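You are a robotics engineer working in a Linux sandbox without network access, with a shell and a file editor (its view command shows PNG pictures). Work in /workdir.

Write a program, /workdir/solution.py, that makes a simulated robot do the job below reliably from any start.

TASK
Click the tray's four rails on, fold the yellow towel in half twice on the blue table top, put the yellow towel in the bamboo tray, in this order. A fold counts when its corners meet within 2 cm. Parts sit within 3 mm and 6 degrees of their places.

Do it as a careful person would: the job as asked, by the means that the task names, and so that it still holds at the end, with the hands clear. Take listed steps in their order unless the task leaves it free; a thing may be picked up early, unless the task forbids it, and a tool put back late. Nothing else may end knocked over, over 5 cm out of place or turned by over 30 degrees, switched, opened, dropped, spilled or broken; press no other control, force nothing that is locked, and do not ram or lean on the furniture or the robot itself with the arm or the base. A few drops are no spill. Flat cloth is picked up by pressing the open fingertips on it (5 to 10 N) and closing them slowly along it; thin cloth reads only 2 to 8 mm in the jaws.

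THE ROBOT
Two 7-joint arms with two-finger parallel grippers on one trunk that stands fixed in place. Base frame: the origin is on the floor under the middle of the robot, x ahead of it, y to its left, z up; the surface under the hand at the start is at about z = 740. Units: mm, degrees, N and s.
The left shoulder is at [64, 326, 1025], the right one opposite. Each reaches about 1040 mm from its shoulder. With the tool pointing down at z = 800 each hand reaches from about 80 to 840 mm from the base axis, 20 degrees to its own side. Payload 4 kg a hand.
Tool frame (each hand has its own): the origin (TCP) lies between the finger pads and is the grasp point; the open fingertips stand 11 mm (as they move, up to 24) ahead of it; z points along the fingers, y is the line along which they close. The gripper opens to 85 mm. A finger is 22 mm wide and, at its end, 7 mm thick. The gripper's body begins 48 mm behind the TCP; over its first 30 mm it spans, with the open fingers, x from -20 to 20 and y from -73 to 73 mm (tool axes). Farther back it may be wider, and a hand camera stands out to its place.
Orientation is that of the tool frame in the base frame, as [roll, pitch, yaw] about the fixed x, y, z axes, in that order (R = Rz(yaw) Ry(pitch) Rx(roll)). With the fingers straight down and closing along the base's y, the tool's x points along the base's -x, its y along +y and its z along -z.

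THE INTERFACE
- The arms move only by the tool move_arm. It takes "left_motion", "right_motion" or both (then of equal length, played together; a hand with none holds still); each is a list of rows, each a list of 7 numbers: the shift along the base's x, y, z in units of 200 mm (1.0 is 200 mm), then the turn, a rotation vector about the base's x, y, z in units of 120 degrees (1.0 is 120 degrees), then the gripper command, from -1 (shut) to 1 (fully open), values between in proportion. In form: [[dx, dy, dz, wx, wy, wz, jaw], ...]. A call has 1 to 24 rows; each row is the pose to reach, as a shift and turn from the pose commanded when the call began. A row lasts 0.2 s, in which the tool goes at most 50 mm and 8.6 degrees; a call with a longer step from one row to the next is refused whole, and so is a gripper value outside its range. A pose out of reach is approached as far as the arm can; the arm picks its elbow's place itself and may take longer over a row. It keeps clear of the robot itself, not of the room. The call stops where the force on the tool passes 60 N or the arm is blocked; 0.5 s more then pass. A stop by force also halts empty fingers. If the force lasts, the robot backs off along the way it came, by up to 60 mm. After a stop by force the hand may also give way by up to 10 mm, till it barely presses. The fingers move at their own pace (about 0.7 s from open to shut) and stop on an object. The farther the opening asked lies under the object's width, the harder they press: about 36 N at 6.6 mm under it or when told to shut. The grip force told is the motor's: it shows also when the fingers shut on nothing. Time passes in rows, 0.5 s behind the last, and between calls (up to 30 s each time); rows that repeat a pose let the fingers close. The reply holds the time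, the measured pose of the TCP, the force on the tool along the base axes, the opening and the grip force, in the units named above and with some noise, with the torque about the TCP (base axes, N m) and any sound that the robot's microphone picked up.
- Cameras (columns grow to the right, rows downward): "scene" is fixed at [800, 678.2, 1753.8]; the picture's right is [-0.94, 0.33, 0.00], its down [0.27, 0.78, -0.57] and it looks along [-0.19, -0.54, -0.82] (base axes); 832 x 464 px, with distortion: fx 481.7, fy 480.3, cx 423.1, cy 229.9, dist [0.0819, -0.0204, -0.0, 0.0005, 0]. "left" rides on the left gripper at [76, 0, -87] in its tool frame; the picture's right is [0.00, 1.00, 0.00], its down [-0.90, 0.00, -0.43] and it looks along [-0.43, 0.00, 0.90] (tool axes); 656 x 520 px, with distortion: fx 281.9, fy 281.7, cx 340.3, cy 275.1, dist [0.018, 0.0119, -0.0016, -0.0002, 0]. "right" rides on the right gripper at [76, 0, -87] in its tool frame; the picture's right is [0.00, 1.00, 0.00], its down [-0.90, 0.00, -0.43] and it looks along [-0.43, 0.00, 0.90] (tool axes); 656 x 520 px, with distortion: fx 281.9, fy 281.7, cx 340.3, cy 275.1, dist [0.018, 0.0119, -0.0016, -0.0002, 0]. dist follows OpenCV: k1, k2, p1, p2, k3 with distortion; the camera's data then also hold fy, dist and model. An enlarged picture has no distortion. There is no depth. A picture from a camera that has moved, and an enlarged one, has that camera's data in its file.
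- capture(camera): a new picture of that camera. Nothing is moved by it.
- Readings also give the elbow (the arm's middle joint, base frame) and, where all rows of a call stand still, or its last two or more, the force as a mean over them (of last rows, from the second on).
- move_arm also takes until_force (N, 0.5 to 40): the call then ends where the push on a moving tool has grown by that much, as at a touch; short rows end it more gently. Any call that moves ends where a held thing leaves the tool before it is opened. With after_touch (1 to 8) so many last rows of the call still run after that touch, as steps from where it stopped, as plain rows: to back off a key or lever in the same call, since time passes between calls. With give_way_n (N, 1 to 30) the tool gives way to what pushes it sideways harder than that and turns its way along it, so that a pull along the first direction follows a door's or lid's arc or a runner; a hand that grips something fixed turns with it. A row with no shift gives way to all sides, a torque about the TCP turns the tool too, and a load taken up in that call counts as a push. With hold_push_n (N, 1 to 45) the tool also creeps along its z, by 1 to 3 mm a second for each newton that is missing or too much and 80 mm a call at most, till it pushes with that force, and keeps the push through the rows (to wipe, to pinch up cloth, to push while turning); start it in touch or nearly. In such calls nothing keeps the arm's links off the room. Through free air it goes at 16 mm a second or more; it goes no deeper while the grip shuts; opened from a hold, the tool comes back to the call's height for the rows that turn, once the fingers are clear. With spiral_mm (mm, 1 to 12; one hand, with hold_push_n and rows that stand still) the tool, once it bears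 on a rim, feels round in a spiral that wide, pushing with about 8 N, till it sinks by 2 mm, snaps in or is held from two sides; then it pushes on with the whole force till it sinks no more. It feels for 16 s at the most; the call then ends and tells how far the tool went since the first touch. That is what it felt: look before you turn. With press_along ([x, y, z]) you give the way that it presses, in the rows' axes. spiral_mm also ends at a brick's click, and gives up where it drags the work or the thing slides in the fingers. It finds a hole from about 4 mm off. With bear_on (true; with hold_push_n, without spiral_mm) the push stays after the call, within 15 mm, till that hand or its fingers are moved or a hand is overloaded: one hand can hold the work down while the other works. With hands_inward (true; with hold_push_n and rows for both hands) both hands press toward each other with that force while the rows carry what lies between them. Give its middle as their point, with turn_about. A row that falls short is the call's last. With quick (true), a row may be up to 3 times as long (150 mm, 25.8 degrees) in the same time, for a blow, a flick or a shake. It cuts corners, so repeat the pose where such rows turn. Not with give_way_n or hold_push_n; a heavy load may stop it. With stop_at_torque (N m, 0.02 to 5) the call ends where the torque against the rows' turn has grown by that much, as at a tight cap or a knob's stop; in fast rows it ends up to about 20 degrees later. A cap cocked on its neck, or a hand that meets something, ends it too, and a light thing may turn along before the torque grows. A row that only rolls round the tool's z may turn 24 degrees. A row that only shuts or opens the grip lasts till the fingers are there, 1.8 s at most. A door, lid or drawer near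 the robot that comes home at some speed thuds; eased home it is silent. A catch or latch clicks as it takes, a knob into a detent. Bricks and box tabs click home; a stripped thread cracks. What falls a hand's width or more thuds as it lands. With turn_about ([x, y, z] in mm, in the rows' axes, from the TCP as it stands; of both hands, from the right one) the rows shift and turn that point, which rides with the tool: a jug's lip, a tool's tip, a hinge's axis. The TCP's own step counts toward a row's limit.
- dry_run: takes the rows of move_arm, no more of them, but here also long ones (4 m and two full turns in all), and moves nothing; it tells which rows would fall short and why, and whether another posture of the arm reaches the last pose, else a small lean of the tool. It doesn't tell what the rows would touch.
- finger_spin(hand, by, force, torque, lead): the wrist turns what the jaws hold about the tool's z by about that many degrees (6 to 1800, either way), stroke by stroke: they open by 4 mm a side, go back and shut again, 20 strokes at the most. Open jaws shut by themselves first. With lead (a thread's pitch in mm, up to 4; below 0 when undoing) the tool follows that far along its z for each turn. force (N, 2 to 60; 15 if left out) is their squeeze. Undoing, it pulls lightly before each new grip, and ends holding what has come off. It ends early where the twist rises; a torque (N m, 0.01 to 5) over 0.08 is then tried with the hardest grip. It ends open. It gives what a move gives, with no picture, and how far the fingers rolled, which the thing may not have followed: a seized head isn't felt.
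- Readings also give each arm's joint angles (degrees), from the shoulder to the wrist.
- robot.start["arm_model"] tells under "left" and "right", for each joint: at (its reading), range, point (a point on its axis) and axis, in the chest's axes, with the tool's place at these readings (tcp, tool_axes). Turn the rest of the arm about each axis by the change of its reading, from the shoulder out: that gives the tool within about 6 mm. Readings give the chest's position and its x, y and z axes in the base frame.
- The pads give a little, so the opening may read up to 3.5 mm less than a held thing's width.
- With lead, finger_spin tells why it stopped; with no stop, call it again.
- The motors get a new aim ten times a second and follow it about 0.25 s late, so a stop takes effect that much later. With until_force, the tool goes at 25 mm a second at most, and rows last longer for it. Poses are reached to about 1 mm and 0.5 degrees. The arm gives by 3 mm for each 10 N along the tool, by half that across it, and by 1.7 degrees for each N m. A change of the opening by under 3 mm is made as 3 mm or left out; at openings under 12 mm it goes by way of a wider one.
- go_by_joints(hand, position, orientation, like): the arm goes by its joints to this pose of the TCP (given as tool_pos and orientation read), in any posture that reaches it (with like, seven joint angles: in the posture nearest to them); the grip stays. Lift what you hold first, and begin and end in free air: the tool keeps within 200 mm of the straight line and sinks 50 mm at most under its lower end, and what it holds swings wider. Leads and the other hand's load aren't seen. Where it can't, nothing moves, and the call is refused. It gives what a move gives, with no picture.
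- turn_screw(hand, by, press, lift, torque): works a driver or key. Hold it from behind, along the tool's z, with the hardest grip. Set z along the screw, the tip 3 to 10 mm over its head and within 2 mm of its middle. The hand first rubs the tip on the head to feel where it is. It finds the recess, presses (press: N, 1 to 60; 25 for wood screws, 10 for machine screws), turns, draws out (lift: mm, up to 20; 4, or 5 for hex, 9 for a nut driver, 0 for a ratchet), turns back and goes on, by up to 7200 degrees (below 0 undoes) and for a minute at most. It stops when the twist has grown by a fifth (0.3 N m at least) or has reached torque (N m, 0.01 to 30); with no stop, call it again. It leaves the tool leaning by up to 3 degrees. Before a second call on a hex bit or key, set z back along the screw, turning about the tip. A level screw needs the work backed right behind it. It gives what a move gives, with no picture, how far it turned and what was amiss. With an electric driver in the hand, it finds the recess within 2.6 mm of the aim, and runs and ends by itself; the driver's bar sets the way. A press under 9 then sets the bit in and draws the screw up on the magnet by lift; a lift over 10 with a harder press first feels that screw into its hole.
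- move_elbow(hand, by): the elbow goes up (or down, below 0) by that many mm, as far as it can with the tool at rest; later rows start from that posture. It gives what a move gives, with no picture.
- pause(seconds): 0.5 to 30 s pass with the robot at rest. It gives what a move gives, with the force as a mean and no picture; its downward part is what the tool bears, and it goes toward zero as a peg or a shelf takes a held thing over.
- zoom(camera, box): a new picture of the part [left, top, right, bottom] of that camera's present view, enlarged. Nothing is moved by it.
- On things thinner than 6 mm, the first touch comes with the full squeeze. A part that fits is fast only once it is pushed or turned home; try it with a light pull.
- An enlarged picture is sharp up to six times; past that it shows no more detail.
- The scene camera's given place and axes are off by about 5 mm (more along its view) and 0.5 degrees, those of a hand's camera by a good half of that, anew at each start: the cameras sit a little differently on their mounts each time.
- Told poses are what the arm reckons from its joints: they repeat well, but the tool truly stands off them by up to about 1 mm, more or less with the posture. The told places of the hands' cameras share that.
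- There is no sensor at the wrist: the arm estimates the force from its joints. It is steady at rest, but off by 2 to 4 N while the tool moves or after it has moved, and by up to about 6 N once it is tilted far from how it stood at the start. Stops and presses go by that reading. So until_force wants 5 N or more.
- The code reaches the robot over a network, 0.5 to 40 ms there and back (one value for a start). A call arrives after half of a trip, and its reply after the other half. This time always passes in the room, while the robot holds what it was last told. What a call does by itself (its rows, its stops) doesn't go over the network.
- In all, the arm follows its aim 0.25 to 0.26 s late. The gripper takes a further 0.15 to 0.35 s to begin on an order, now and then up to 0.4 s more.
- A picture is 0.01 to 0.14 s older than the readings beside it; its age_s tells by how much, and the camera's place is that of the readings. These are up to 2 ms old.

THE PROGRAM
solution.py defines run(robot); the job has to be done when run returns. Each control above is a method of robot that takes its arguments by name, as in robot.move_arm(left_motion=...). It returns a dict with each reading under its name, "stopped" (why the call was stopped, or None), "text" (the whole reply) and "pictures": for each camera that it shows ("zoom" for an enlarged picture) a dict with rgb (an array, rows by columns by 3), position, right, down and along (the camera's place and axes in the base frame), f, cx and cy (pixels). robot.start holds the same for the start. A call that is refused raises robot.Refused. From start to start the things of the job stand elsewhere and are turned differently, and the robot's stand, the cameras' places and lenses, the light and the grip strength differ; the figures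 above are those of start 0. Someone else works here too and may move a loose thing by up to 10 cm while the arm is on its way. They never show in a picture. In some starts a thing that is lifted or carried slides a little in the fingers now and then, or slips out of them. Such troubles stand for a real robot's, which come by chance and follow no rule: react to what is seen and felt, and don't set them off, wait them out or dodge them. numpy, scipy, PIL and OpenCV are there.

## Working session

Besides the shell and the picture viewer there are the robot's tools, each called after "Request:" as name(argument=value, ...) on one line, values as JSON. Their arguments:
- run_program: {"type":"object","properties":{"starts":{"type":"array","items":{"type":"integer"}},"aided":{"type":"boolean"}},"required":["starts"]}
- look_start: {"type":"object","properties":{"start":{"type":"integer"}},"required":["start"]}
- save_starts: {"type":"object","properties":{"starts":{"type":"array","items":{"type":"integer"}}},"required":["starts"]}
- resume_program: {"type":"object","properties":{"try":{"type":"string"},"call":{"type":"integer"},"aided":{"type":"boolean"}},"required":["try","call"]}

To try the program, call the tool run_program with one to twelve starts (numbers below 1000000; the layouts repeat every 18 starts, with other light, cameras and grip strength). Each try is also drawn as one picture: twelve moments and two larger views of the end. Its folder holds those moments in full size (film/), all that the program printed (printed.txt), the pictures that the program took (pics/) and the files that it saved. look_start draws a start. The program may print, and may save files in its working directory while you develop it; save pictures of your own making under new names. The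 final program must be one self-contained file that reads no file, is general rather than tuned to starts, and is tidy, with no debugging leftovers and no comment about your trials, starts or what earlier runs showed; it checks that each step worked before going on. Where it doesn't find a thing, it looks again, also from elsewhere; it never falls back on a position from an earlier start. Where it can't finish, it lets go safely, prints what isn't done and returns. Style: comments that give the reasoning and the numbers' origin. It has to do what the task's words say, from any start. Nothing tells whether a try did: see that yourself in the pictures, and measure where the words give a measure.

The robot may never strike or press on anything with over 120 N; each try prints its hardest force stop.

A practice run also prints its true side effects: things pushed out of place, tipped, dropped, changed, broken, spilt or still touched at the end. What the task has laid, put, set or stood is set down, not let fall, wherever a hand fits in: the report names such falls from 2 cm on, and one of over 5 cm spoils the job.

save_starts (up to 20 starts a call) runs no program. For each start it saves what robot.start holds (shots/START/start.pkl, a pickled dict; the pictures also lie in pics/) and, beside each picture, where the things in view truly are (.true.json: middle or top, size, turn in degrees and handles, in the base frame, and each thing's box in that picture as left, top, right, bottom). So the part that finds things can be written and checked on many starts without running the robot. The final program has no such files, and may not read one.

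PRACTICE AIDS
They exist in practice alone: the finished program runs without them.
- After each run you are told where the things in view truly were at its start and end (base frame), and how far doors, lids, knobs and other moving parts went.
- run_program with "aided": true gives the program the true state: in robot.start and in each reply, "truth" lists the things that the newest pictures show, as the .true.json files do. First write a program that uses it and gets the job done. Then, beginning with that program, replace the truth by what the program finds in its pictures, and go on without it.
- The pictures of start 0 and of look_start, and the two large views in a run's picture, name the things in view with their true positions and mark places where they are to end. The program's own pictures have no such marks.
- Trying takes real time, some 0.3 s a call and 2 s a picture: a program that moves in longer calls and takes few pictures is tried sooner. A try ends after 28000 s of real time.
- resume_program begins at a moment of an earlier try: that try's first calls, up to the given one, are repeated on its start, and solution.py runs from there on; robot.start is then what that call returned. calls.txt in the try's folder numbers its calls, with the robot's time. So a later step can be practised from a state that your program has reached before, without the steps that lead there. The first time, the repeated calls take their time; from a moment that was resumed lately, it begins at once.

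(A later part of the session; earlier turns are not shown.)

View /workdir/pics/m.png

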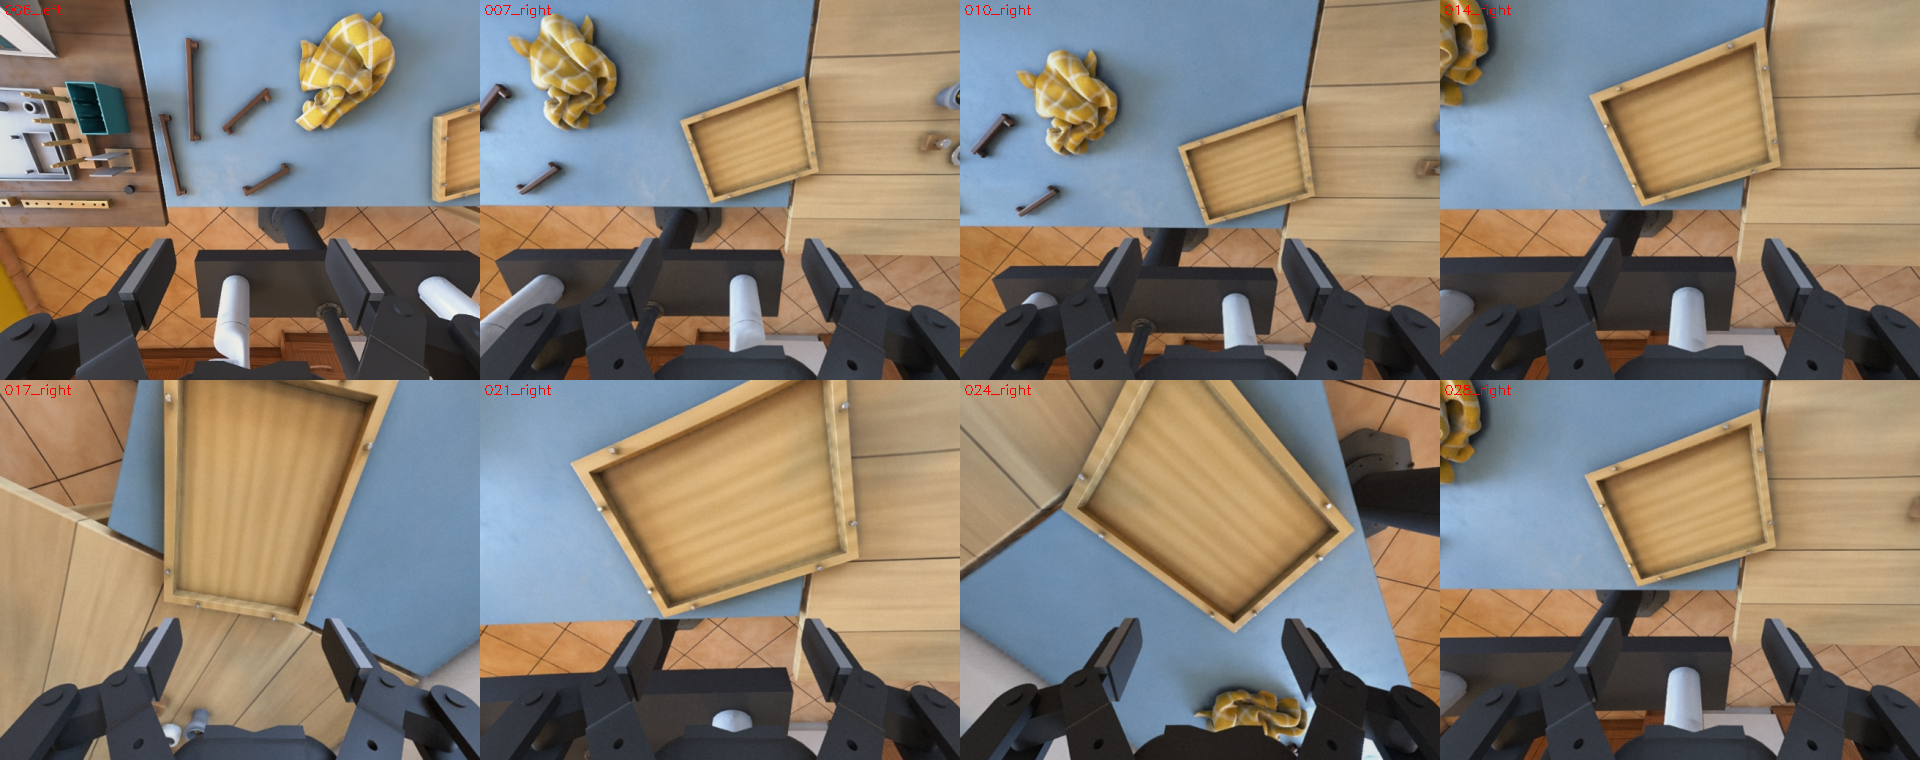

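```bash
cd /workdir/dev; wc -l *.py; cat lib.py tray.py
```

```text
    18 an1.py
    10 an2.py
    18 an3.py
    28 an4.py
    19 an5.py
    24 an6.py
    20 an7.py
    14 chk.py
    11 crop.py
    59 cx.py
     2 d24.py
    67 dbg.py
    15 ds.py
    48 e1.py
    25 e2.py
    91 e3.py
    40 e4.py
     4 ed.py
   110 ex.py
   305 foldwork.py
    11 force.py
    70 hooks.py
    10 ld.py
   410 lib.py
    10 m1.py
     5 m2.py
    14 m3.py
    81 main.py
    13 mont.py
    13 off.py
    29 offl.py
     8 ortho.py
     6 pic.py
     9 r1.py
    19 r2.py
   154 rails.py
   372 railwork.py
    10 rows.py
     8 t1.py
     9 t10.py
    11 t11.py
     9 t2.py
    26 t3.py
    10 t4.py
     7 t5.py
    18 t6.py
     5 t7.py
    12 t8.py
     8 t9.py
    16 t_inhand.py
     3 t_inhand2.py
    19 t_rails.py
    28 t_roll.py
    12 t_roll2.py
   103 towel.py
   230 towelwork.py
    91 tray.py
     2 var.py
     9 x1.py
    18 x2.py
    18 x3.py
    25 x4.py
    24 x5.py
    20 x6.py
    26 x7.py
    19 x8.py
     8 x9.py
    11 xq.py
  2977 total
from collections import namedtuple
from contextlib import suppress

import cv2
import numpy as np
from scipy import ndimage
from scipy.optimize import least_squares
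from scipy.spatial.transform import Rotation

HANDS = ("left", "right")
OTHER = {"left": "right", "right": "left"}
SIDE = {"left": 1.0, "right": -1.0}
SHOULDER = {"left": np.array([64.0, 326.0, 1025.0]), "right": np.array([64.0, -326.0, 1025.0])}
UPPER_ARM, FOREARM, WRIST = 421.0, 314.0, 310.0     # from the arm model; WRIST ends at the TCP
REACH = 712.0                               # shoulder to wrist: 735 with a straight elbow, less a margin
TIP = 24.0                                  # nearly shut fingertips stand this far ahead of the TCP
CAMERA = np.array([76.0, 0.0, -87.0])       # a hand camera's place in the tool frame
GAZE = np.array([-0.125, 0.0, 0.992])       # halfway between the picture's top and the fingertips
TABLE_Z = 740.0
TABLE_HALF = np.array([314.0, 487.0])       # of the blue top, along x and y
UP, DOWN = np.array([0.0, 0.0, 1.0]), [0.0, 0.0, -1.0]


class Mishap(Exception):
    """A step went wrong in a way that a new look and another try may mend."""


class Stuck(Exception):
    """A step can't be done; the text says why."""


def unit(v):
    v = np.asarray(v, float)
    return v / max(np.linalg.norm(v), 1e-9)


def way(deg):
    return np.array([np.cos(np.radians(deg)), np.sin(np.radians(deg))])


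def angle(v):
    return float(np.degrees(np.arctan2(v[1], v[0])))


def wrap(deg, period=360.0):
    return (deg + period / 2) % period - period / 2


def across(v):
    return np.array([-v[1], v[0]])


def at(xy, z):
    return np.array([xy[0], xy[1], z], float)


def dist(a, b):
    return float(np.linalg.norm(np.asarray(a, float) - np.asarray(b, float)))


def ramp(value, low, high):
    return np.clip((value - low) / (high - low), 0, 1)


def grid(centre, heading, half, z, cell):
    """Points of a level rectangle; rows run along heading, columns to its left."""
    u = np.arange(-half[0], half[0] + cell / 2, cell)[:, None, None]
    v = np.arange(-half[1], half[1] + cell / 2, cell)[None, :, None]
    return at(centre, z) + u * at(way(heading), 0) + v * at(across(way(heading)), 0)


def disc(radius):
    return cv2.getStructuringElement(cv2.MORPH_ELLIPSE, (2 * int(round(radius)) + 1,) * 2)


def largest_patch(mask):
    labels, count = ndimage.label(mask)
    return labels == 1 + np.bincount(labels.ravel())[1:].argmax() if count else mask


# ---------------------------------------------------------------- poses

def pose(point, heading, lean=(0.0, 0.0), opening=85.0):
    """A hand's state as [x, y, z, heading, lean x, lean y, opening].

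    heading is the compass direction of the tool's x (the camera's side) with the fingers
    down; it is never wrapped, so that paths keep off the wrist's stop at about +-180.
    lean then tips the fingers toward that level direction by its length in degrees."""
    return np.array([*point, heading, *lean, opening], float)


def swing(lean):
    return Rotation.from_rotvec([lean[1], -lean[0], 0.0], degrees=True).as_matrix()


def axes(q):
    c, s = way(q[3])
    return swing(q[4:6]) @ np.array([[c, s, 0.0], [s, -c, 0.0], [0.0, 0.0, -1.0]])


def changed(q, point=None, heading=None, lean=None, opening=None, shift=(0, 0, 0)):
    return pose((q[:3] if point is None else np.asarray(point, float)) + shift,
                q[3] if heading is None else heading, q[4:6] if lean is None else lean,
                q[6] if opening is None else opening)


def tip_of(q):
    return q[:3] + TIP * axes(q)[:, 2]


def tip_pose(tip, heading, lean=(0.0, 0.0), opening=85.0):
    """The pose that has the shut fingertips at that point."""
    q = pose(tip, heading, lean, opening)
    q[:3] -= TIP * axes(q)[:, 2]
    return q


def finger_pose(q, toward):
    """Shift a pose so that one open finger's tip stands where the shut tips would, and the other
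    finger beside it in that level direction. The tips draw back by 13 mm as the jaws open fully."""
    _, y, z = axes(q).T
    return changed(q, shift=np.sign(y[:2] @ toward) * y * q[6] / 2 + 13 * (q[6] / 85) ** 2 * z)


def in_reach(hand, q):
    """Whether the arm, elbow up, gets there without straightening or bending the wrist to its stop (117)."""
    z = axes(q)[:, 2]
    line = q[:3] - WRIST * z - SHOULDER[hand]
    span = np.linalg.norm(line)
    if not 300 < span <= REACH:
        return False
    line /= span
    at_wrist = np.arccos((span ** 2 + FOREARM ** 2 - UPPER_ARM ** 2) / (2 * span * FOREARM))
    forearm = line * np.cos(at_wrist) - unit(UP - line[2] * line) * np.sin(at_wrist)
    return forearm @ z > np.cos(np.radians(107))


def outward(hand, point):
    return angle(np.asarray(point[:2]) - SHOULDER[hand][:2])


def heading_near(hand, point, heading, period=360.0):
    """The same heading, counted from the middle of the wrist's range (camera outward)."""
    middle = outward(hand, point)
    return middle + wrap(heading - middle, period)


def reaching(hand, tip, heading, lean=(0.0, 0.0), opening=85.0):
    """Fingertips at tip, leaning away from the shoulder by as little as the reach demands."""
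    for extra in range(0, 90, 2):
        q = tip_pose(tip, heading, lean + extra * way(outward(hand, tip)), opening)
        if in_reach(hand, q):
            return q
    return tip_pose(tip, heading, lean, opening)


def viewing(hand, point, heading, distance):
    """The pose that has point in the middle of what the hand's camera sees past the open fingers."""
    for lean in range(0, 60, 2):
        q = pose(point, heading, lean * way(outward(hand, point)))
        q[:3] -= axes(q) @ (CAMERA + distance * GAZE)
        if in_reach(hand, q):
            break
    return q


def aside(hand, busy=(0.0, 0.0)):
    """Where an idle hand waits, clear of the busy one and of its camera's view."""
    return pose((400.0, SIDE[hand] * np.clip(SIDE[hand] * busy[1] + 320, 400, 640), 1020.0), 0.0)


# ---------------------------------------------------------------- pictures

class View:
    """A hand camera's picture, freed of distortion, with its colours measured against the blue top.

    red is log(R/G) and yellow is log(G/B), each less the top's own value, so that neither shade nor
    colour cast matters. Measured (red, yellow): top (0, 0), rail (0.45, 0.3), tray (0.4, 0.52),
    towel (0.45, 0.9 and more), the towel's stripes (0.25, 0.3)."""

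    def __init__(self, picture, mount, opening, tint=None):
        self.K = np.array([[picture["f"], 0, picture["cx"]],
                           [0, picture.get("fy", picture["f"]), picture["cy"]], [0, 0, 1.0]])
        self.told = (np.array(picture["position"], float),
                     np.array([picture["right"], picture["down"], picture["along"]], float))
        self.correct(mount)
        rows, cols = picture["rgb"].shape[:2]
        u, v = cv2.initUndistortRectifyMap(self.K, np.array(picture.get("dist", np.zeros(5)), float),
                                           None, self.K, (cols, rows), cv2.CV_32FC1)
        rgb = cv2.remap(picture["rgb"].astype(np.float32), u, v, cv2.INTER_LINEAR, None, cv2.BORDER_REPLICATE)
        self.log = np.log(cv2.GaussianBlur(rgb, (0, 0), 0.6) + 12.0)
        # The fingertips begin 0.10 to 0.16 below the optical axis, the knuckles 0.33 below it.
        side, low = np.abs(u - self.K[0, 2]) / self.K[0, 0], (v - self.K[1, 2]) / self.K[1, 1]
        gap, tips = opening / 255.0, 0.08 + 0.06 * opening / 85.0
        fingers = (low > tips) & (side > gap - 0.04) & (side < gap + 0.16 + 1.2 * (low - tips))
        self.seen = (u > 1) & (u < cols - 2) & (v > 1) & (v < rows - 2) & ~fingers & (low < 0.30)
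        chroma = self.log[..., :2] - self.log[..., 1:]
        if tint is None:        # the top is the one large bluish thing in a first, wide view
            tint = chroma[self.seen][np.argsort(chroma[self.seen].sum(1))[self.seen.sum() // 8]]
        like_top = self.seen & (np.abs(chroma - tint).max(2) < 0.1)
        self.tint = np.median(chroma[like_top], axis=0) if like_top.sum() > 5000 else tint
        self.red, self.yellow = np.moveaxis(chroma - self.tint, 2, 0)
        self.blue = self.seen & (np.abs(self.red) < 0.14) & (np.abs(self.yellow) < 0.2)
        self.dyed = self.seen & (self.yellow - self.red > 0.4) & (self.yellow > 0.7)

    def correct(self, mount):
        """mount: how far the camera truly sits off its told place (mm) and axes (degrees)."""
        place, R = self.told
        self.place = place + mount[:3] @ R
        self.R = Rotation.from_rotvec(mount[3:], degrees=True).as_matrix() @ R

    def pixels(self, points):
        c = (np.asarray(points, float) - self.place) @ self.R.T @ self.K.T
        return np.clip(c[..., :2] / np.maximum(c[..., 2:], 1e-3), -5000, 5000)

    def on_level(self, pixels, z):
        rays = np.column_stack([pixels, np.ones(len(pixels))]) @ np.linalg.inv(self.K).T @ self.R
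        return self.place + rays * ((z - self.place[2]) / rays[:, 2])[:, None]

    def sample(self, points, image):
        """The image's values at a 2-d array of points; 0 outside the picture."""
        uv = self.pixels(points).astype(np.float32)
        return cv2.remap(image.astype(np.float32), uv[..., 0], uv[..., 1], cv2.INTER_LINEAR)

    def shows(self, points):
        return self.sample(points, self.seen) > 0.99

    def region(self, outline):
        """The pixels within a convex outline of points in space."""
        mask = np.zeros(self.seen.shape, np.uint8)
        ahead = outline[(outline - self.place) @ self.R[2] > 30]
        if len(ahead):
            cv2.fillConvexPoly(mask, cv2.convexHull(np.round(self.pixels(ahead)).astype(np.int32)), 1)
        return mask > 0

    def edges(self, points, normals, span):
        """For each point of an expected outline: how far out (mm) the colour changes most."""
        steps = np.linspace(-span, span, 41)
        line = points[:, None] + steps[None, :, None] * normals[:, None]
        profile = ndimage.gaussian_filter1d(self.sample(line, self.log), 1.0, axis=1)
        slope = np.linalg.norm(np.gradient(profile, steps, axis=1), axis=2)
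        k = np.clip(slope.argmax(1), 1, len(steps) - 2)
        a, b, c = (slope[np.arange(len(k)), k + i] for i in (-1, 0, 1))
        between = np.clip(0.5 * (a - c) / np.minimum(a - 2 * b + c, -1e-6), -1, 1)
        return steps[k] + between * (steps[1] - steps[0])


# ---------------------------------------------------------------- the robot at its table

class Bench:
    """The arms and their cameras, with what is known of the table and the tray."""

    def __init__(self, robot):
        self.robot = robot
        self.q = {h: pose((0, 0, 0), -180.0 * SIDE[h]) for h in HANDS}
        self.mount = {h: np.zeros(6) for h in HANDS}
        self.tint = {h: None for h in HANDS}
        self.table = None           # middle of the blue top
        self.overview = []
        self.tray = None            # x, y and the heading of its length
        self.filled = set()         # sides of the tray that have their rail
        self.clicks = 0
        self.towel = None           # where to look for the towel first
        self.take(robot.start)

    def take(self, reply):
        """Rows are relative, so each call starts from the pose that was last measured."""
        self.reply = reply
        self.clicks += "snap" in str(reply.get("heard"))
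        for h in HANDS:
            R = Rotation.from_euler("xyz", reply[h + "_orientation"], degrees=True).as_matrix()
            lean = unit(R[:2, 2]) * np.degrees(np.arccos(np.clip(-R[2, 2], -1, 1)))
            heading = angle((swing(lean).T @ R)[:2, 0])
            old = self.q[h]
            self.q[h] = pose(reply[h + "_tool_pos"], old[3] + wrap(heading - old[3]), lean, old[6])

    def width(self, hand):
        return self.reply[hand + "_grip_width"]

    def rows(self, hand, states):
        start = self.q[hand]
        return [[*((q[:3] - start[:3]) / 200.0),
                 *(Rotation.from_matrix(axes(q) @ axes(start).T).as_rotvec(degrees=True) / 120.0),
                 float(np.clip(q[6] / 42.5 - 1, -1, 1))] for q in states]

    def move(self, step=42.0, turn=7.5, rest=0, **goals):
        """Go through one pose or a list of poses for each hand named, in rows of at most step mm and
        turn degrees; other keywords go to move_arm. Tells whether a touch that was asked for ended it."""
        paths = {h: np.atleast_2d(goals.pop(h)) for h in HANDS if h in goals}
        states = {h: [] for h in paths}
        last = {h: self.q[h] for h in paths}
        for k in range(len(next(iter(paths.values())))):
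            gaps = [paths[h][k] - last[h] for h in paths]
            n = int(np.ceil(max(max(np.linalg.norm(g[:3]) / step, np.linalg.norm(g[3:6]) / turn, 1)
                                for g in gaps)))
            for h, gap in zip(paths, gaps):
                states[h] += [last[h] + gap * (i + 1) / n for i in range(n)]
                last[h] = paths[h][k]
        for h in paths:
            states[h] += [last[h]] * rest
        total = len(states[h])
        size = int(np.ceil(total / np.ceil(total / 20)))
        for i in range(0, total, size):
            part = {h: states[h][i:i + size] for h in paths}
            try:
                reply = self.robot.move_arm(**{h + "_motion": self.rows(h, part[h]) for h in paths}, **goals)
            except self.robot.Refused as refusal:
                raise Mishap(f"a move was refused: {refusal}")
            for h in paths:
                self.q[h] = part[h][-1].copy()
            self.take(reply)
            if reply["stopped"] and "as much as was asked" in reply["stopped"]:
                return True
            if reply["stopped"] and "spiral_mm" not in goals:
                raise Mishap(reply["stopped"].split(";")[0])
            if "out of reach" in reply["text"]:
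                raise Mishap("a pose was out of reach")
        return False

    def can_do(self, stations):
        """Whether the arms would get through these poses, one for each hand named at each station."""
        try:
            reply = self.robot.dry_run(**{h + "_motion": self.rows(h, [s[h] for s in stations]) for h in stations[0]})
        except self.robot.Refused:
            return False
        return reply["text"].startswith("every row is in reach")

    def reset_posture(self, hand, q):
        """Go to q with the shoulder bent forward and the elbow up: all joints are mid-range there."""
        side, bearing = SIDE[hand], outward(hand, q)
        like = [-side * bearing, 25, 0, 85, 0, 70, -side * (q[3] - bearing)]
        try:
            reply = self.robot.go_by_joints(
                hand=hand, position=q[:3].tolist(), like=[float(a) for a in like],
                orientation=Rotation.from_matrix(axes(q)).as_euler("xyz", degrees=True).tolist())
        except self.robot.Refused:      # the posture stays as it is, which mostly does as well
            self.move(**{hand: changed(q, opening=self.q[hand][6])})
            return
        self.q[hand] = changed(q, opening=self.q[hand][6])
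        self.take(reply)

    def part(self):
        """Of two hands that stand one behind the other, the nearer has its wrist under the other's
        elbow and can't rise. So it draws aside at the height it has."""
        if self.q["left"][1] - self.q["right"][1] < 160:
            for hand in sorted(HANDS, key=lambda h: self.q[h][0]):
                q, y = self.q[hand], np.clip(self.q[OTHER[hand]][1] + 250 * SIDE[hand], -300, 300)
                goal = {hand: reaching(hand, (tip_of(q)[0], y, tip_of(q)[2]), q[3], opening=q[6])}
                if SIDE[hand] * (y - q[1]) > 100 and self.can_do([goal]):
                    return self.move(**goal)

    def go_empty(self, drift=60, **goals):
        """Move empty hands high over the table. Near the shoulder the arm's first and third joints
        drift apart, until the elbow sinks or a joint meets its stop: that is set right here."""
        def in_turn():      # who goes toward its own side goes first
            for hand in sorted(goals, key=lambda h: SIDE[h] * (self.q[h][1] - goals[h][1])):
                self.go_empty(drift, **{hand: goals[hand]})

        self.part()
        if len(goals) == 2 and self.q["left"][1] - self.q["right"][1] < 160:
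            return in_turn()
        for hand in goals:
            joints = self.reply[hand + "_joint angles"]
            if abs(joints[2]) > drift or joints[3] < 0:
                self.lift(hand, 950)
                self.reset_posture(hand, pose((520.0, 300.0 * SIDE[hand], 1000.0), 0.0))
        # Arms that move together make way for each other with their elbows, but may meet on the way.
        if len(goals) == 2 and not self.can_do([goals]):
            return in_turn()
        self.move(**goals)

    def grip(self, hand, opening):
        self.move(**{hand: changed(self.q[hand], opening=opening)})

    def lift(self, hand, z):
        """Straight up to z at least, leaning only if the reach demands it."""
        q = self.q[hand]
        if q[2] < z:
            self.move(**{hand: reaching(hand, tip_of(q) + (z - q[2]) * UP, q[3], q[4:6], q[6])})

    def look(self, hand):
        picture = self.robot.capture(camera=hand)["pictures"][hand]
        view = View(picture, self.mount[hand], self.width(hand), self.tint[hand])
        self.tint[hand] = view.tint
        return view

    def look_at(self, hand, xy, distance, heading=0.0):
        """A picture of that place on the table, with the other hand out of the way."""
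        goal = viewing(hand, at(xy, TABLE_Z), heading, distance)
        self.go_empty(**{OTHER[hand]: aside(OTHER[hand], goal), hand: goal})
        return self.look(hand)

    def look_over(self):
        """Two pictures, the left hand's and the right hand's, that together show all within reach."""
        self.go_empty(**{h: viewing(h, at(self.table + [-70, 240 * SIDE[h]], TABLE_Z), 0, 530) for h in HANDS})
        self.overview = [self.look(hand) for hand in HANDS]
        return self.overview

    def inside(self, xy):
        """How far xy lies within the edges of the blue top."""
        return (TABLE_HALF - np.abs(np.asarray(xy)[..., :2] - self.table)).min(-1)


def find_table(views):
    """The middle of the top's rectangle that takes in the most blue and the least else."""
    cell = 4.0
    level = grid((620.0, 0.0), 0, (700, 900), TABLE_Z, cell)
    votes = sum(v.sample(level, 2.0 * largest_patch(v.blue) - v.seen) for v in views)
    score = ndimage.uniform_filter(votes, 2 * (TABLE_HALF // cell) + 1, mode="constant")
    return level[np.unravel_index(score.argmax(), score.shape)][:2]


# ---------------------------------------------------------------- seeing the tray

TRAY_HALF = np.array([150.0, 113.0])     # outer half length and half width
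RIM = 14.0                               # width of the rim; the pins stand on its middle line
FLOOR_Z, RIM_Z, RAIL_TOP = 748.0, 766.0, 792.0
LONG, SHORT = 210.0, 140.0               # the rails' lengths


def slot(tray, k):
    """Middle, outward direction and rail length of side k of the tray (x, y, heading of its length)."""
    out = way(tray[2] + 90.0 * k)
    return tray[:2] + out * (TRAY_HALF[k % 2] - RIM / 2), out, (SHORT, LONG)[k % 2]


def search_tray(view, middle, reach):
    """The rectangle within reach of middle that has bamboo inside and, on most sides, none outside."""
    cell, best = 3.0, (0.0, None)
    level = grid(middle, 0, (reach + 200, reach + 200), RIM_Z - 8, cell)
    # The towel counts half: it may lie in the tray, but folded once it is also just the tray's size.
    wood = view.sample(level, ramp(view.red, 0.15, 0.3) * (1 - ramp(view.yellow - view.red, 0.3, 0.45) / 2) * view.seen)
    blue = view.sample(level, view.blue)
    n = len(level)
    length, width = np.round(2 * TRAY_HALF / cell).astype(int)
    for heading in np.arange(0.0, 180.0, 2.0):
        turn = cv2.getRotationMatrix2D(((n - 1) / 2, (n - 1) / 2), -heading, 1.0)
        w, b = cv2.warpAffine(wood, turn, (n, n)), cv2.warpAffine(blue, turn, (n, n))
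        # The neighbouring table is wood too: only blue all round tells the tray from it.
        blue_within = cv2.blur(b, (width, length))
        ring = (cv2.blur(b, (width + 10, length + 10)) * (width + 10) * (length + 10)
                - blue_within * width * length) / (10 * (width + length + 10))
        score = (cv2.blur(w, (width, length)) - 4 * blue_within).clip(0) ** 2 * ring
        i, j = np.unravel_index(score.argmax(), score.shape)
        if score[i, j] > best[0]:
            u, v = (np.array([i, j]) - (n - 1) / 2) * cell
            best = (score[i, j], np.array([*(middle + u * way(heading) + v * across(way(heading))), heading]))
    return best[1] if best[0] > 0.2 else None


def tray_outline(view, tray, filled, span):
    """Pixels on the tray's outline against the blue top, each with its side and height."""
    found = []
    for k in range(4):
        _, out, length = slot(tray, k)
        base = tray[:2] + out * TRAY_HALF[k % 2]
        outside = (view.place[:2] - base) @ out
        if abs(outside) < 6:
            continue
        z = TABLE_Z if outside > 0 else RIM_Z       # from outside, the wall's foot is the outline
        t = np.arange(-TRAY_HALF[1 - k % 2] + 6, TRAY_HALF[1 - k % 2] - 5, 3.0)
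        if k in filled and outside < 0:
            t = t[np.abs(t) > length / 2 + 4]
        points = at(base, z) + t[:, None] * at(across(out), 0)
        normals = np.tile(at(out, 0), (len(t), 1))
        points = points + view.edges(points, normals, span)[:, None] * normals
        sides = points[:, None] + np.array([-2.5, 2.5])[None, :, None] * normals[:, None]
        red, yellow = view.sample(sides, view.red), view.sample(sides, view.yellow)
        bamboo = (yellow[:, 0] - red[:, 0] > -0.03) & (yellow[:, 0] - red[:, 0] < 0.35)
        good = view.shows(sides).all(1) & (red[:, 0] - red[:, 1] > 0.17) & bamboo
        found += [(*uv, k, z) for uv in view.pixels(points[good])]
    return np.array(found).reshape(-1, 4)


def fit_tray(views, tray, filled, mount=None):
    """Refine the tray's pose on its outline. Given a mount and views from several headings, the
    camera's mounting error is solved with it. The pose is None if too little of the outline fits."""
    x = np.concatenate([tray, [0.0], [] if mount is None else mount])
    for span in (12.0, 5.0, 2.5):
        outlines = [tray_outline(v, x[:3], filled, span) for v in views]
        if sum(map(len, outlines)) < 20:
            return None, mount

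        def misses(x):
            parts = []
            for view, o in zip(views, outlines):
                if mount is not None:
                    view.correct(x[4:])
                side = o[:, 2].astype(int)
                p = view.on_level(o[:, :2], o[:, 3])[:, :2] - x[:2]
                parts.append((p * way(x[2] + 90.0 * side).T).sum(1) - TRAY_HALF[side % 2] - x[3])
            # x[3] takes up the blur of the edge; the mount is told to about 3 mm and 0.3 degrees.
            parts.append(x[3:] / np.array([0.3, 3, 3, 3, 0.3, 0.3, 0.3])[:len(x) - 3])
            return np.concatenate(parts)

        x = least_squares(misses, x, loss="soft_l1", f_scale=0.3).x
    side = np.concatenate([o[:, 2] for o in outlines]) % 2
    close = np.abs(misses(x)[:len(side)]) < 1.2
    if close.mean() < 0.7 or min((close & (side == a)).sum() for a in (0, 1)) < 10:
        return None, mount
    return x[:3], (None if mount is None else x[4:])
```

```bash
cd /workdir/dev; cat foldwork.py
```

```text
# ---------------------------------------------------------------- holding the towel by an edge

# How a hand holds an edge: its fingertips lie depth behind that edge and inset within the side edge.
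# turn is its heading less that of the line from the right hand to the left; lean is how it lets go.
Hold = namedtuple("Hold", "depth inset turn lean")
PINCH = 42.0            # so much cloth buckles up between the jaws; less is too stiff
BITE, NIP = 26.0, 18.0  # a corner held flat: the fingertips' depth, and their inset
SLANT = 65.0            # the held edge's heading in the second fold, at which the leaning right hand stays in reach


def find_corner(bench, view, guess, outward):
    """The corner of the cloth, within 50 mm of guess, that points in that direction."""
    level = grid(guess, angle(outward), (70, 50), TABLE_Z + 2, 1.0)
    reddish = (view.sample(level, view.red) > 0.22) & view.shows(level) & (bench.inside(level) > 3)
    labels, count = ndimage.label(ndimage.binary_opening(reddish, disc(1)))
    # Seen at a flat angle against the window the dye is pale, but still yellower than bamboo.
    dye = np.bincount(labels[view.sample(level, view.yellow - view.red) > 0.24], minlength=count + 2)[1:]
    points = level[labels == 1 + dye.argmax()][:, :2]
    reach = (points - guess) @ unit(outward)
    if dye.max() < 200 or reach.max() > 66:
        raise Mishap("a corner of the towel is not where it should be")
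    # The middle of the outermost 4 mm of a right-angled corner lies 3 mm behind its point.
    return points[reach > reach.max() - 4].mean(0) + 3 * unit(outward)


def find_crease(view, guess, ahead):
    """How far beyond guess the cloth ends in that direction."""
    level = grid(guess, angle(ahead), (60, 15), TABLE_Z + 6, 1.0)
    blue = (view.sample(level, view.red) < 0.22) & view.shows(level)
    return float(np.median(np.where(blue.any(0), blue.argmax(0), 120))) - 60


def find_gap(view, corner, along, span):
    """How far from the corner an edge that is held up beyond span has risen 18 mm off the top."""
    line = grid(corner + along * span / 2, angle(along), (span / 2, 0), TABLE_Z + 18, 1.0)
    return np.flatnonzero(ndimage.binary_opening(view.sample(line, view.red).ravel() > 0.18, np.ones(4))).max(initial=0)


def pinch_edge(bench, holds, corners, heading, inward, lean=2.5, depth=PINCH, span=PINCH + 12):
    """One finger pins the cloth, the other stands just off its edge and sweeps that up against the first.
    The jaws lean a little, so that the outer finger surely reaches the top."""
    def astride(corners):
        tips = {h: corners[h] + depth * inward - SIDE[h] * holds[h].inset * way(heading) for h in holds}
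        return {h: finger_pose(reaching(h, at(tips[h], TABLE_Z + 8), heading + holds[h].turn, lean * inward, span), -inward)
                for h in holds}

    hover(bench, astride(corners), 70)
    seen = {h: find_corner(bench, bench.look(h), corners[h], SIDE[h] * way(heading) - inward) for h in holds}
    if max(dist(seen[h], corners[h]) for h in holds) > 25:
        raise Mishap("the towel has been moved")
    bench.move(**astride(seen))
    bench.move(**{h: bench.q[h] for h in holds}, rest=6, hold_push_n=12)
    bench.move(**{h: [changed(bench.q[h], opening=w, shift=at(inward, 0) * (bench.q[h][6] - w) / 2)
                      for w in np.linspace(bench.q[h][6] - 4, 0, 11)] for h in holds}, rest=2, hold_push_n=12)
    if min(bench.width(h) for h in holds) < 0.7:
        raise Mishap("the fingers missed the cloth")
    return seen


def scoop(bench, corner, heading, inward):
    """The right hand goes under the edge beside the left, which holds it up, runs along it and takes the
    corner flat between the pads. A pinch there would curl the corner and shift its layers. Returns where it lay."""
    def jaws(far, depth, opening, rise=0.0):
        # At 58 degrees the open knuckles just clear the top; the lower finger is 7 mm thick.
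        tip = at(corner + far * along + depth * inward, TABLE_Z + 7 + rise)
        return finger_pose(tip_pose(tip, heading - 180, 58 * inward, opening), inward)

    along = way(heading)
    span = (tip_of(bench.q["left"])[:2] - corner) @ along
    high = 150 * (bench.q["right"][2] > 850)
    bench.move(right=[jaws(span - 90, -35, 70, high), jaws(span - 90, -20, 70)])
    view = bench.look("right")
    seen = find_corner(bench, view, corner + 15 * along, -along - inward)
    dbg_seen(bench, corner, seen)
    # Go in just where the edge hangs clear: any nearer to the left hand, the upper finger meets the upper layer.
    entry = np.clip(find_gap(view, corner, along, span - 35) + 6, span - 100, span - 55)
    dbg_entry(span - entry)
    bench.move(right=jaws(entry, -20, 85))
    bench.move(right=jaws(entry, 34 + 8 * ramp(entry - span, -85, -60), 85), step=8)
    dbg_mark(bench, "entered")
    # The lift has swung the corner outward, by 8 mm as a rule; the finger pushes half of that back.
    corner = seen - inward * ((seen - corner) @ inward - 8) / 2
    bench.move(right=jaws(NIP, BITE, 50), step=8)
    bench.move(right=[jaws(NIP, BITE, w) for w in (40, 30, 22, 14, 6, 0)], rest=2)
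    dbg_mark(bench, "scooped", 0)
    return corner


def take_side(bench, corner, crease, inward, holds):
    """Take a side of the folded towel: the left hand pinches it near the crease, where the layers can't
    shift, and lifts it; the right hand scoops the loose end. Two layers laid flat read 2.2 to 2.5 mm."""
    along, pinch = unit(crease - corner), {"left": holds["left"]}
    crease = pinch_edge(bench, pinch, {"left": crease - 8 * along}, angle(along), inward)["left"]
    down = bench.q["left"].copy()
    for rise, least, most in ((70, 2.0, 3.2), (80, 1.4, 6.0)):
        carry(bench, [{"left": changed(down, shift=at(-rise / 9 * along, rise))}], 12)
        held = scoop(bench, corner, angle(along), inward)
        if least < bench.width("right") < most:
            return {"left": crease, "right": held}
        q = finger_pose(changed(bench.q["right"], opening=50), inward)
        bench.move(right=[q, changed(q, shift=at(-65 * inward, 0))], step=10)
    release(bench, pinch, {"left": changed(down, shift=8 * UP)}, -inward)
    raise Mishap("the fingers did not get the corner")


def holding(holds, corners, heading, ahead, place, share=1.0):
    """The hands in the upright planes that run ahead from these corners. place(hand) tells how far and
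    how high; share is the part of its last lean that a hand has by then."""
    station = {}
    for hand, hold in holds.items():
        far, high = place(hand)
        spot = corners[hand] - SIDE[hand] * hold.inset * way(heading) + far * ahead
        station[hand] = reaching(hand, at(spot, TABLE_Z + high), heading + hold.turn, share * hold.lean * ahead, 0)
    return station


def ends(middle, heading, width):
    return {h: middle + SIDE[h] * way(heading) * width / 2 for h in HANDS}


def hang_up(bench, holds, corners, heading, inward, goal, turn, height, least=0.35):
    """Peel the cloth off the top by its held edge, and swing it round until that edge stands so high
    over the goal with that heading. The hands keep their distance."""
    sense = np.sign(inward @ across(way(heading)))
    start = (corners["left"] + corners["right"]) / 2
    width = dist(*(tip_of(bench.q[h]) for h in HANDS)) + sum(hold.inset for hold in holds.values())
    stations = []
    for done, rise in ((0.0, 0.12), (0.3, 0.4), (0.6, 0.7), (0.85, 1.0), (1.0, 1.0)):
        turned = heading + done * (turn - heading)
        middle = start + done * (goal - start) + inward * (35 + 0.35 * height * rise) * (1 - done)
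        stations.append(holding(holds, ends(middle, turned, width), turned, sense * across(way(turned)),
                                lambda h: (0.0, rise * (height - holds[h].depth)), 1 - (1 - least) * (0.15 + 0.85 * done)))
    carry(bench, stations, 20)
    bench.move(**stations[-1], rest=8)      # till it has stopped swinging
    return ends(goal, turn, width)


def release(bench, holds, poses, outward, wide=44.0):
    """Open so that the held edge springs flat, with the finger still that could drag it. A hand that
    has a finger under the cloth draws it out before it rises."""
    under = {h: holds[h].lean > 0 for h in holds}
    opened = {h: [finger_pose(changed(poses[h], opening=w), -outward if under[h] else outward)
                  for w in np.linspace(12, 24 if under[h] else wide, 4)] for h in holds}
    bench.move(**opened)
    dbg_mark(bench, "open")
    away = {h: [-(30 + 20 * (holds[h].lean > 45)) * axes(poses[h])[:, 2] * [1, 1, holds[h].lean < 45] + z * UP if under[h]
                else (z + 30) * UP for z in (0, 50)] for h in holds}
    bench.move(**{h: [reaching(h, tip_of(q[-1]) + shift, q[-1][3], q[-1][4:6], q[-1][6]) for shift in away[h]]
                  for h, q in opened.items()}, step=10)
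    dbg_mark(bench, "off")


# ---------------------------------------------------------------- folding

class Fold:
    """Lay the lower part of the hanging cloth ahead from about these corners, and the upper part back
    on it. Turning an edge over would leave the held part tucked under; this way it keeps its face up."""

    def __init__(self, bench, holds, corners, heading, length):
        self.bench, self.holds, self.corners, self.heading = bench, holds, corners, heading
        self.ahead = across(way(heading)) * (1 if heading < 80 else -1)
        self.shift = {h: 0.0 for h in HANDS}
        self.crease = length / 2 - 3       # the bend itself takes 6 mm
        self.top = {h: self.crease - holds[h].depth for h in HANDS}      # from there to the fingertips

    def go(self, place, share, step=15):
        corners = {h: self.corners[h] + self.shift[h] * way(self.heading) for h in HANDS}
        station = holding(self.holds, corners, self.heading, self.ahead, lambda h: place(h, self.top[h]), share)
        carry(self.bench, [station], step)
        return station

    def touch_down(self, brush, share):
        """The lower edge meets the top at a flat angle, so that it trails instead of stubbing. A corner
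        that stubs all the same leaves a pleat and lies 40 mm askew, twice what is usual: then begin anew."""
        hung = self.corners
        for attempt in range(4):
            if attempt:
                self.corners = hung
                self.bench.move(**self.go(lambda h, top: (-brush, self.crease + top + 40), 0.35), rest=8)
            self.go(lambda h, top: (40 - brush, self.crease + top + 8), 0.35)
            self.go(lambda h, top: (80, self.crease + top - 19), 0.35)
            self.lay_lower()
            try:
                self.find_corners(share)
            except Mishap:
                continue
            if abs((self.corners["left"] - self.corners["right"]) @ self.ahead) < 27 + 6 * attempt:
                return
        raise Mishap("the towel does not lie down smoothly")

    def lay_lower(self):
        """Going 45 mm beyond the crease draws the lower part taut."""
        self.go(lambda h, top: (self.crease + 45, top), 0.3)
        self.go(lambda h, top: (self.crease + 5, top - 2), 0.3)

    def find_corners(self, share):
        """Each hand goes by its own camera, whose error cancels between taking a corner and laying it.
        The hands keep their distance, though; the right takes that share of what the two then differ by."""
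        side, width = way(self.heading), (self.corners["left"] - self.corners["right"]) @ way(self.heading)
        self.corners = {h: find_corner(self.bench, self.bench.look(h), self.corners[h], SIDE[h] * side - self.ahead)
                        for h in HANDS}
        dbg_corners(self.bench, self.corners)
        excess = side * (width - (self.corners["left"] - self.corners["right"]) @ side)
        self.corners = {"left": self.corners["left"] + (1 - share) * excess, "right": self.corners["right"] - share * excess}

    def lay_upper(self, taut):
        """The crease rolls back while the upper part is drawn taut, and stays once that lies on the lower."""
        self.go(lambda h, top: (self.crease, 0) + taut * top * way(128), 0.6, 12)
        self.go(lambda h, top: (self.crease - 0.73 * top, 0.3 * top), 0.9, 12)

    def lower_lengths(self):
        inset = {h: -SIDE[h] * 35 * way(self.heading) for h in HANDS}
        return {h: self.crease + find_crease(self.bench.look(h), self.corners[h] + self.crease * self.ahead + inset[h], self.ahead)
                for h in HANDS}

    def set_down(self, short, high):
        return self.go(lambda h, top: (self.crease - top + short[h], high[h]), 1.0, 12)


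def first_fold(bench, left, right):
    """Take the hem between these corners, and leave the towel with both hems toward the robot."""
    heading = angle(left - right)
    inward = -across(way(heading))
    holds = {h: Hold(PINCH - 4, 20.0, 0.0, 0.0) for h in HANDS}
    corners = pinch_edge(bench, holds, {"left": left, "right": right}, heading, inward)
    # The right hand needs 160 mm beside the tray for the second fold.
    middle, ahead = np.array([near_x(bench) + 35, free_y(bench, TOWEL[1] + 130, 60) + 65]), way(0)
    bench.towel = middle + ahead * TOWEL[0] / 4
    corners = hang_up(bench, holds, corners, heading, inward, middle - 40 * ahead, 90, TOWEL[0] + 30)
    fold = Fold(bench, holds, {h: corners[h] + 40 * ahead for h in HANDS}, 90, TOWEL[0])
    fold.touch_down(40, 0.5)
    # The crease must lie half the length from the lower corners on both sides. A tauter upper part rolls
    # it back, and 2 mm of sideways pull turn it by 1 mm.
    taut, shift = 0.88, 0.0
    for attempt in range(7):
        if attempt:
            fold.go(lambda h, top: (fold.crease - 0.45 * top, 0.7 * top), 0.6)
            fold.shift = {h: 0.0 for h in HANDS}
            fold.lay_lower()
            fold.find_corners(0.5)
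        fold.shift = {h: shift for h in HANDS}
        fold.lay_upper(taut)
        errors = {h: length - TOWEL[0] / 2 + 1 + SIDE[h] for h, length in fold.lower_lengths().items()}
        dbg_trial(bench, (taut, shift), list(errors.values()))
        if max(map(abs, errors.values())) <= 2.5 + attempt / 2:
            break
        taut = np.clip(taut + (errors["left"] + errors["right"]) / 2 / fold.top["left"], 0.75, 1.0)
        shift = np.clip(shift - (errors["left"] - errors["right"]) / 2, -20, 20)
    # Set down short, the hem springs out flat as it is let go; laid to its full length it would curl under.
    fold.shift = {h: 4.0 for h in HANDS}
    release(bench, holds, fold.set_down({"left": 16, "right": 21}, {h: 35 for h in HANDS}), -ahead)


def second_fold(bench, shape):
    """Take the right side, and leave the towel with its corners away from the robot."""
    corner, crease = shape.side(3)
    heading = angle(crease - corner)
    inward, ahead = across(way(heading)), across(way(SLANT))
    holds = {"left": Hold(36.0, 26.0, 0.0, -5.0), "right": Hold(BITE, NIP + 7, -180.0, 58.0)}
    corners = take_side(bench, corner, crease, inward, holds)
    middle = np.array([near_x(bench) + 210, free_y(bench, 480, 30)])
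    bench.towel = middle + ahead * TOWEL[1] / 4
    corners = hang_up(bench, holds, corners, heading, inward, middle - 90 * ahead, SLANT, TOWEL[1] + 30)
    fold = Fold(bench, holds, {h: corners[h] + 90 * ahead for h in HANDS}, SLANT, TOWEL[1])
    fold.touch_down(90, 0.0)
    fold.shift = {"left": 5.0, "right": 3.0}
    fold.lay_upper(0.9)
    dbg_trial(bench, 0.9, list(fold.lower_lengths().values()))
    # The finger that is drawn out from under the corner takes it 8 mm along.
    release(bench, holds, fold.set_down({"left": 0, "right": 8}, {"left": 10, "right": 14}), -ahead)


def smooth(bench, cloth, shape):
    """The upper layer was laid slack. Stroke it out along both sides while the crease is held down, and
    then along its hem. The lower layer lies taut already, and stays."""
    far_right, far_left, near_left, near_right = shape.corners
    hem = unit(near_left - near_right)
    for crease, corner, inward in ((far_left, near_left, -22 * hem), (far_right, near_right, 22 * hem)):
        out = unit(corner - crease)
        slide(bench, cloth, [[crease + inward + 26 * out] * 2, [corner + inward - back * out for back in (40, 10)]], 6)
    slide(bench, cloth, [[corner - 20 * out - side * inset * hem for inset in (26, 18)]
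                         for corner, side in ((near_left, 1), (near_right, -1))], 6)


def stow(bench, shape):
    """Carry the twice folded towel by its crease, where the layers can't shift, and draw it in over the
    tray's far rail. Let down on its end it would buckle; this way it trails and comes to lie flat."""
    left, right = shape.side(1)
    heading, turn = angle(left - right), 90 + wrap(bench.tray[2] - 90, 180)
    inward, ahead = -across(way(heading)), -across(way(turn))
    holds = {h: Hold(50.0, 26.0, 0.0, -12.0) for h in HANDS}
    # Four layers need a deeper pinch to buckle up.
    corners = pinch_edge(bench, holds, {"left": left, "right": right}, heading, inward, lean=4, depth=54, span=66)
    corners = hang_up(bench, holds, corners, heading, inward, shape.corners.mean(0), turn, 265)
    corners = ends(bench.tray[:2], turn, dist(*corners.values()))
    # 130 mm hang from the fingers, which go round the rail's top (106 ahead, 52 high) at about 85 mm.
    for far, high, share in ((167, 225, 0), (162, 165, 0), (118, 140, 0), (72, 123, 0.2), (42, 92, 0.4), (22, 55, 0.7),
                             (7, 28, 1), (-28, 20, 1)):
        down = holding(holds, corners, turn, ahead, lambda h: (far, high), share)
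        carry(bench, [down], 15)
    dbg_mark(bench, "down", 0)
    release(bench, holds, down, -ahead, 46)
    bench.towel = bench.tray[:2]
```

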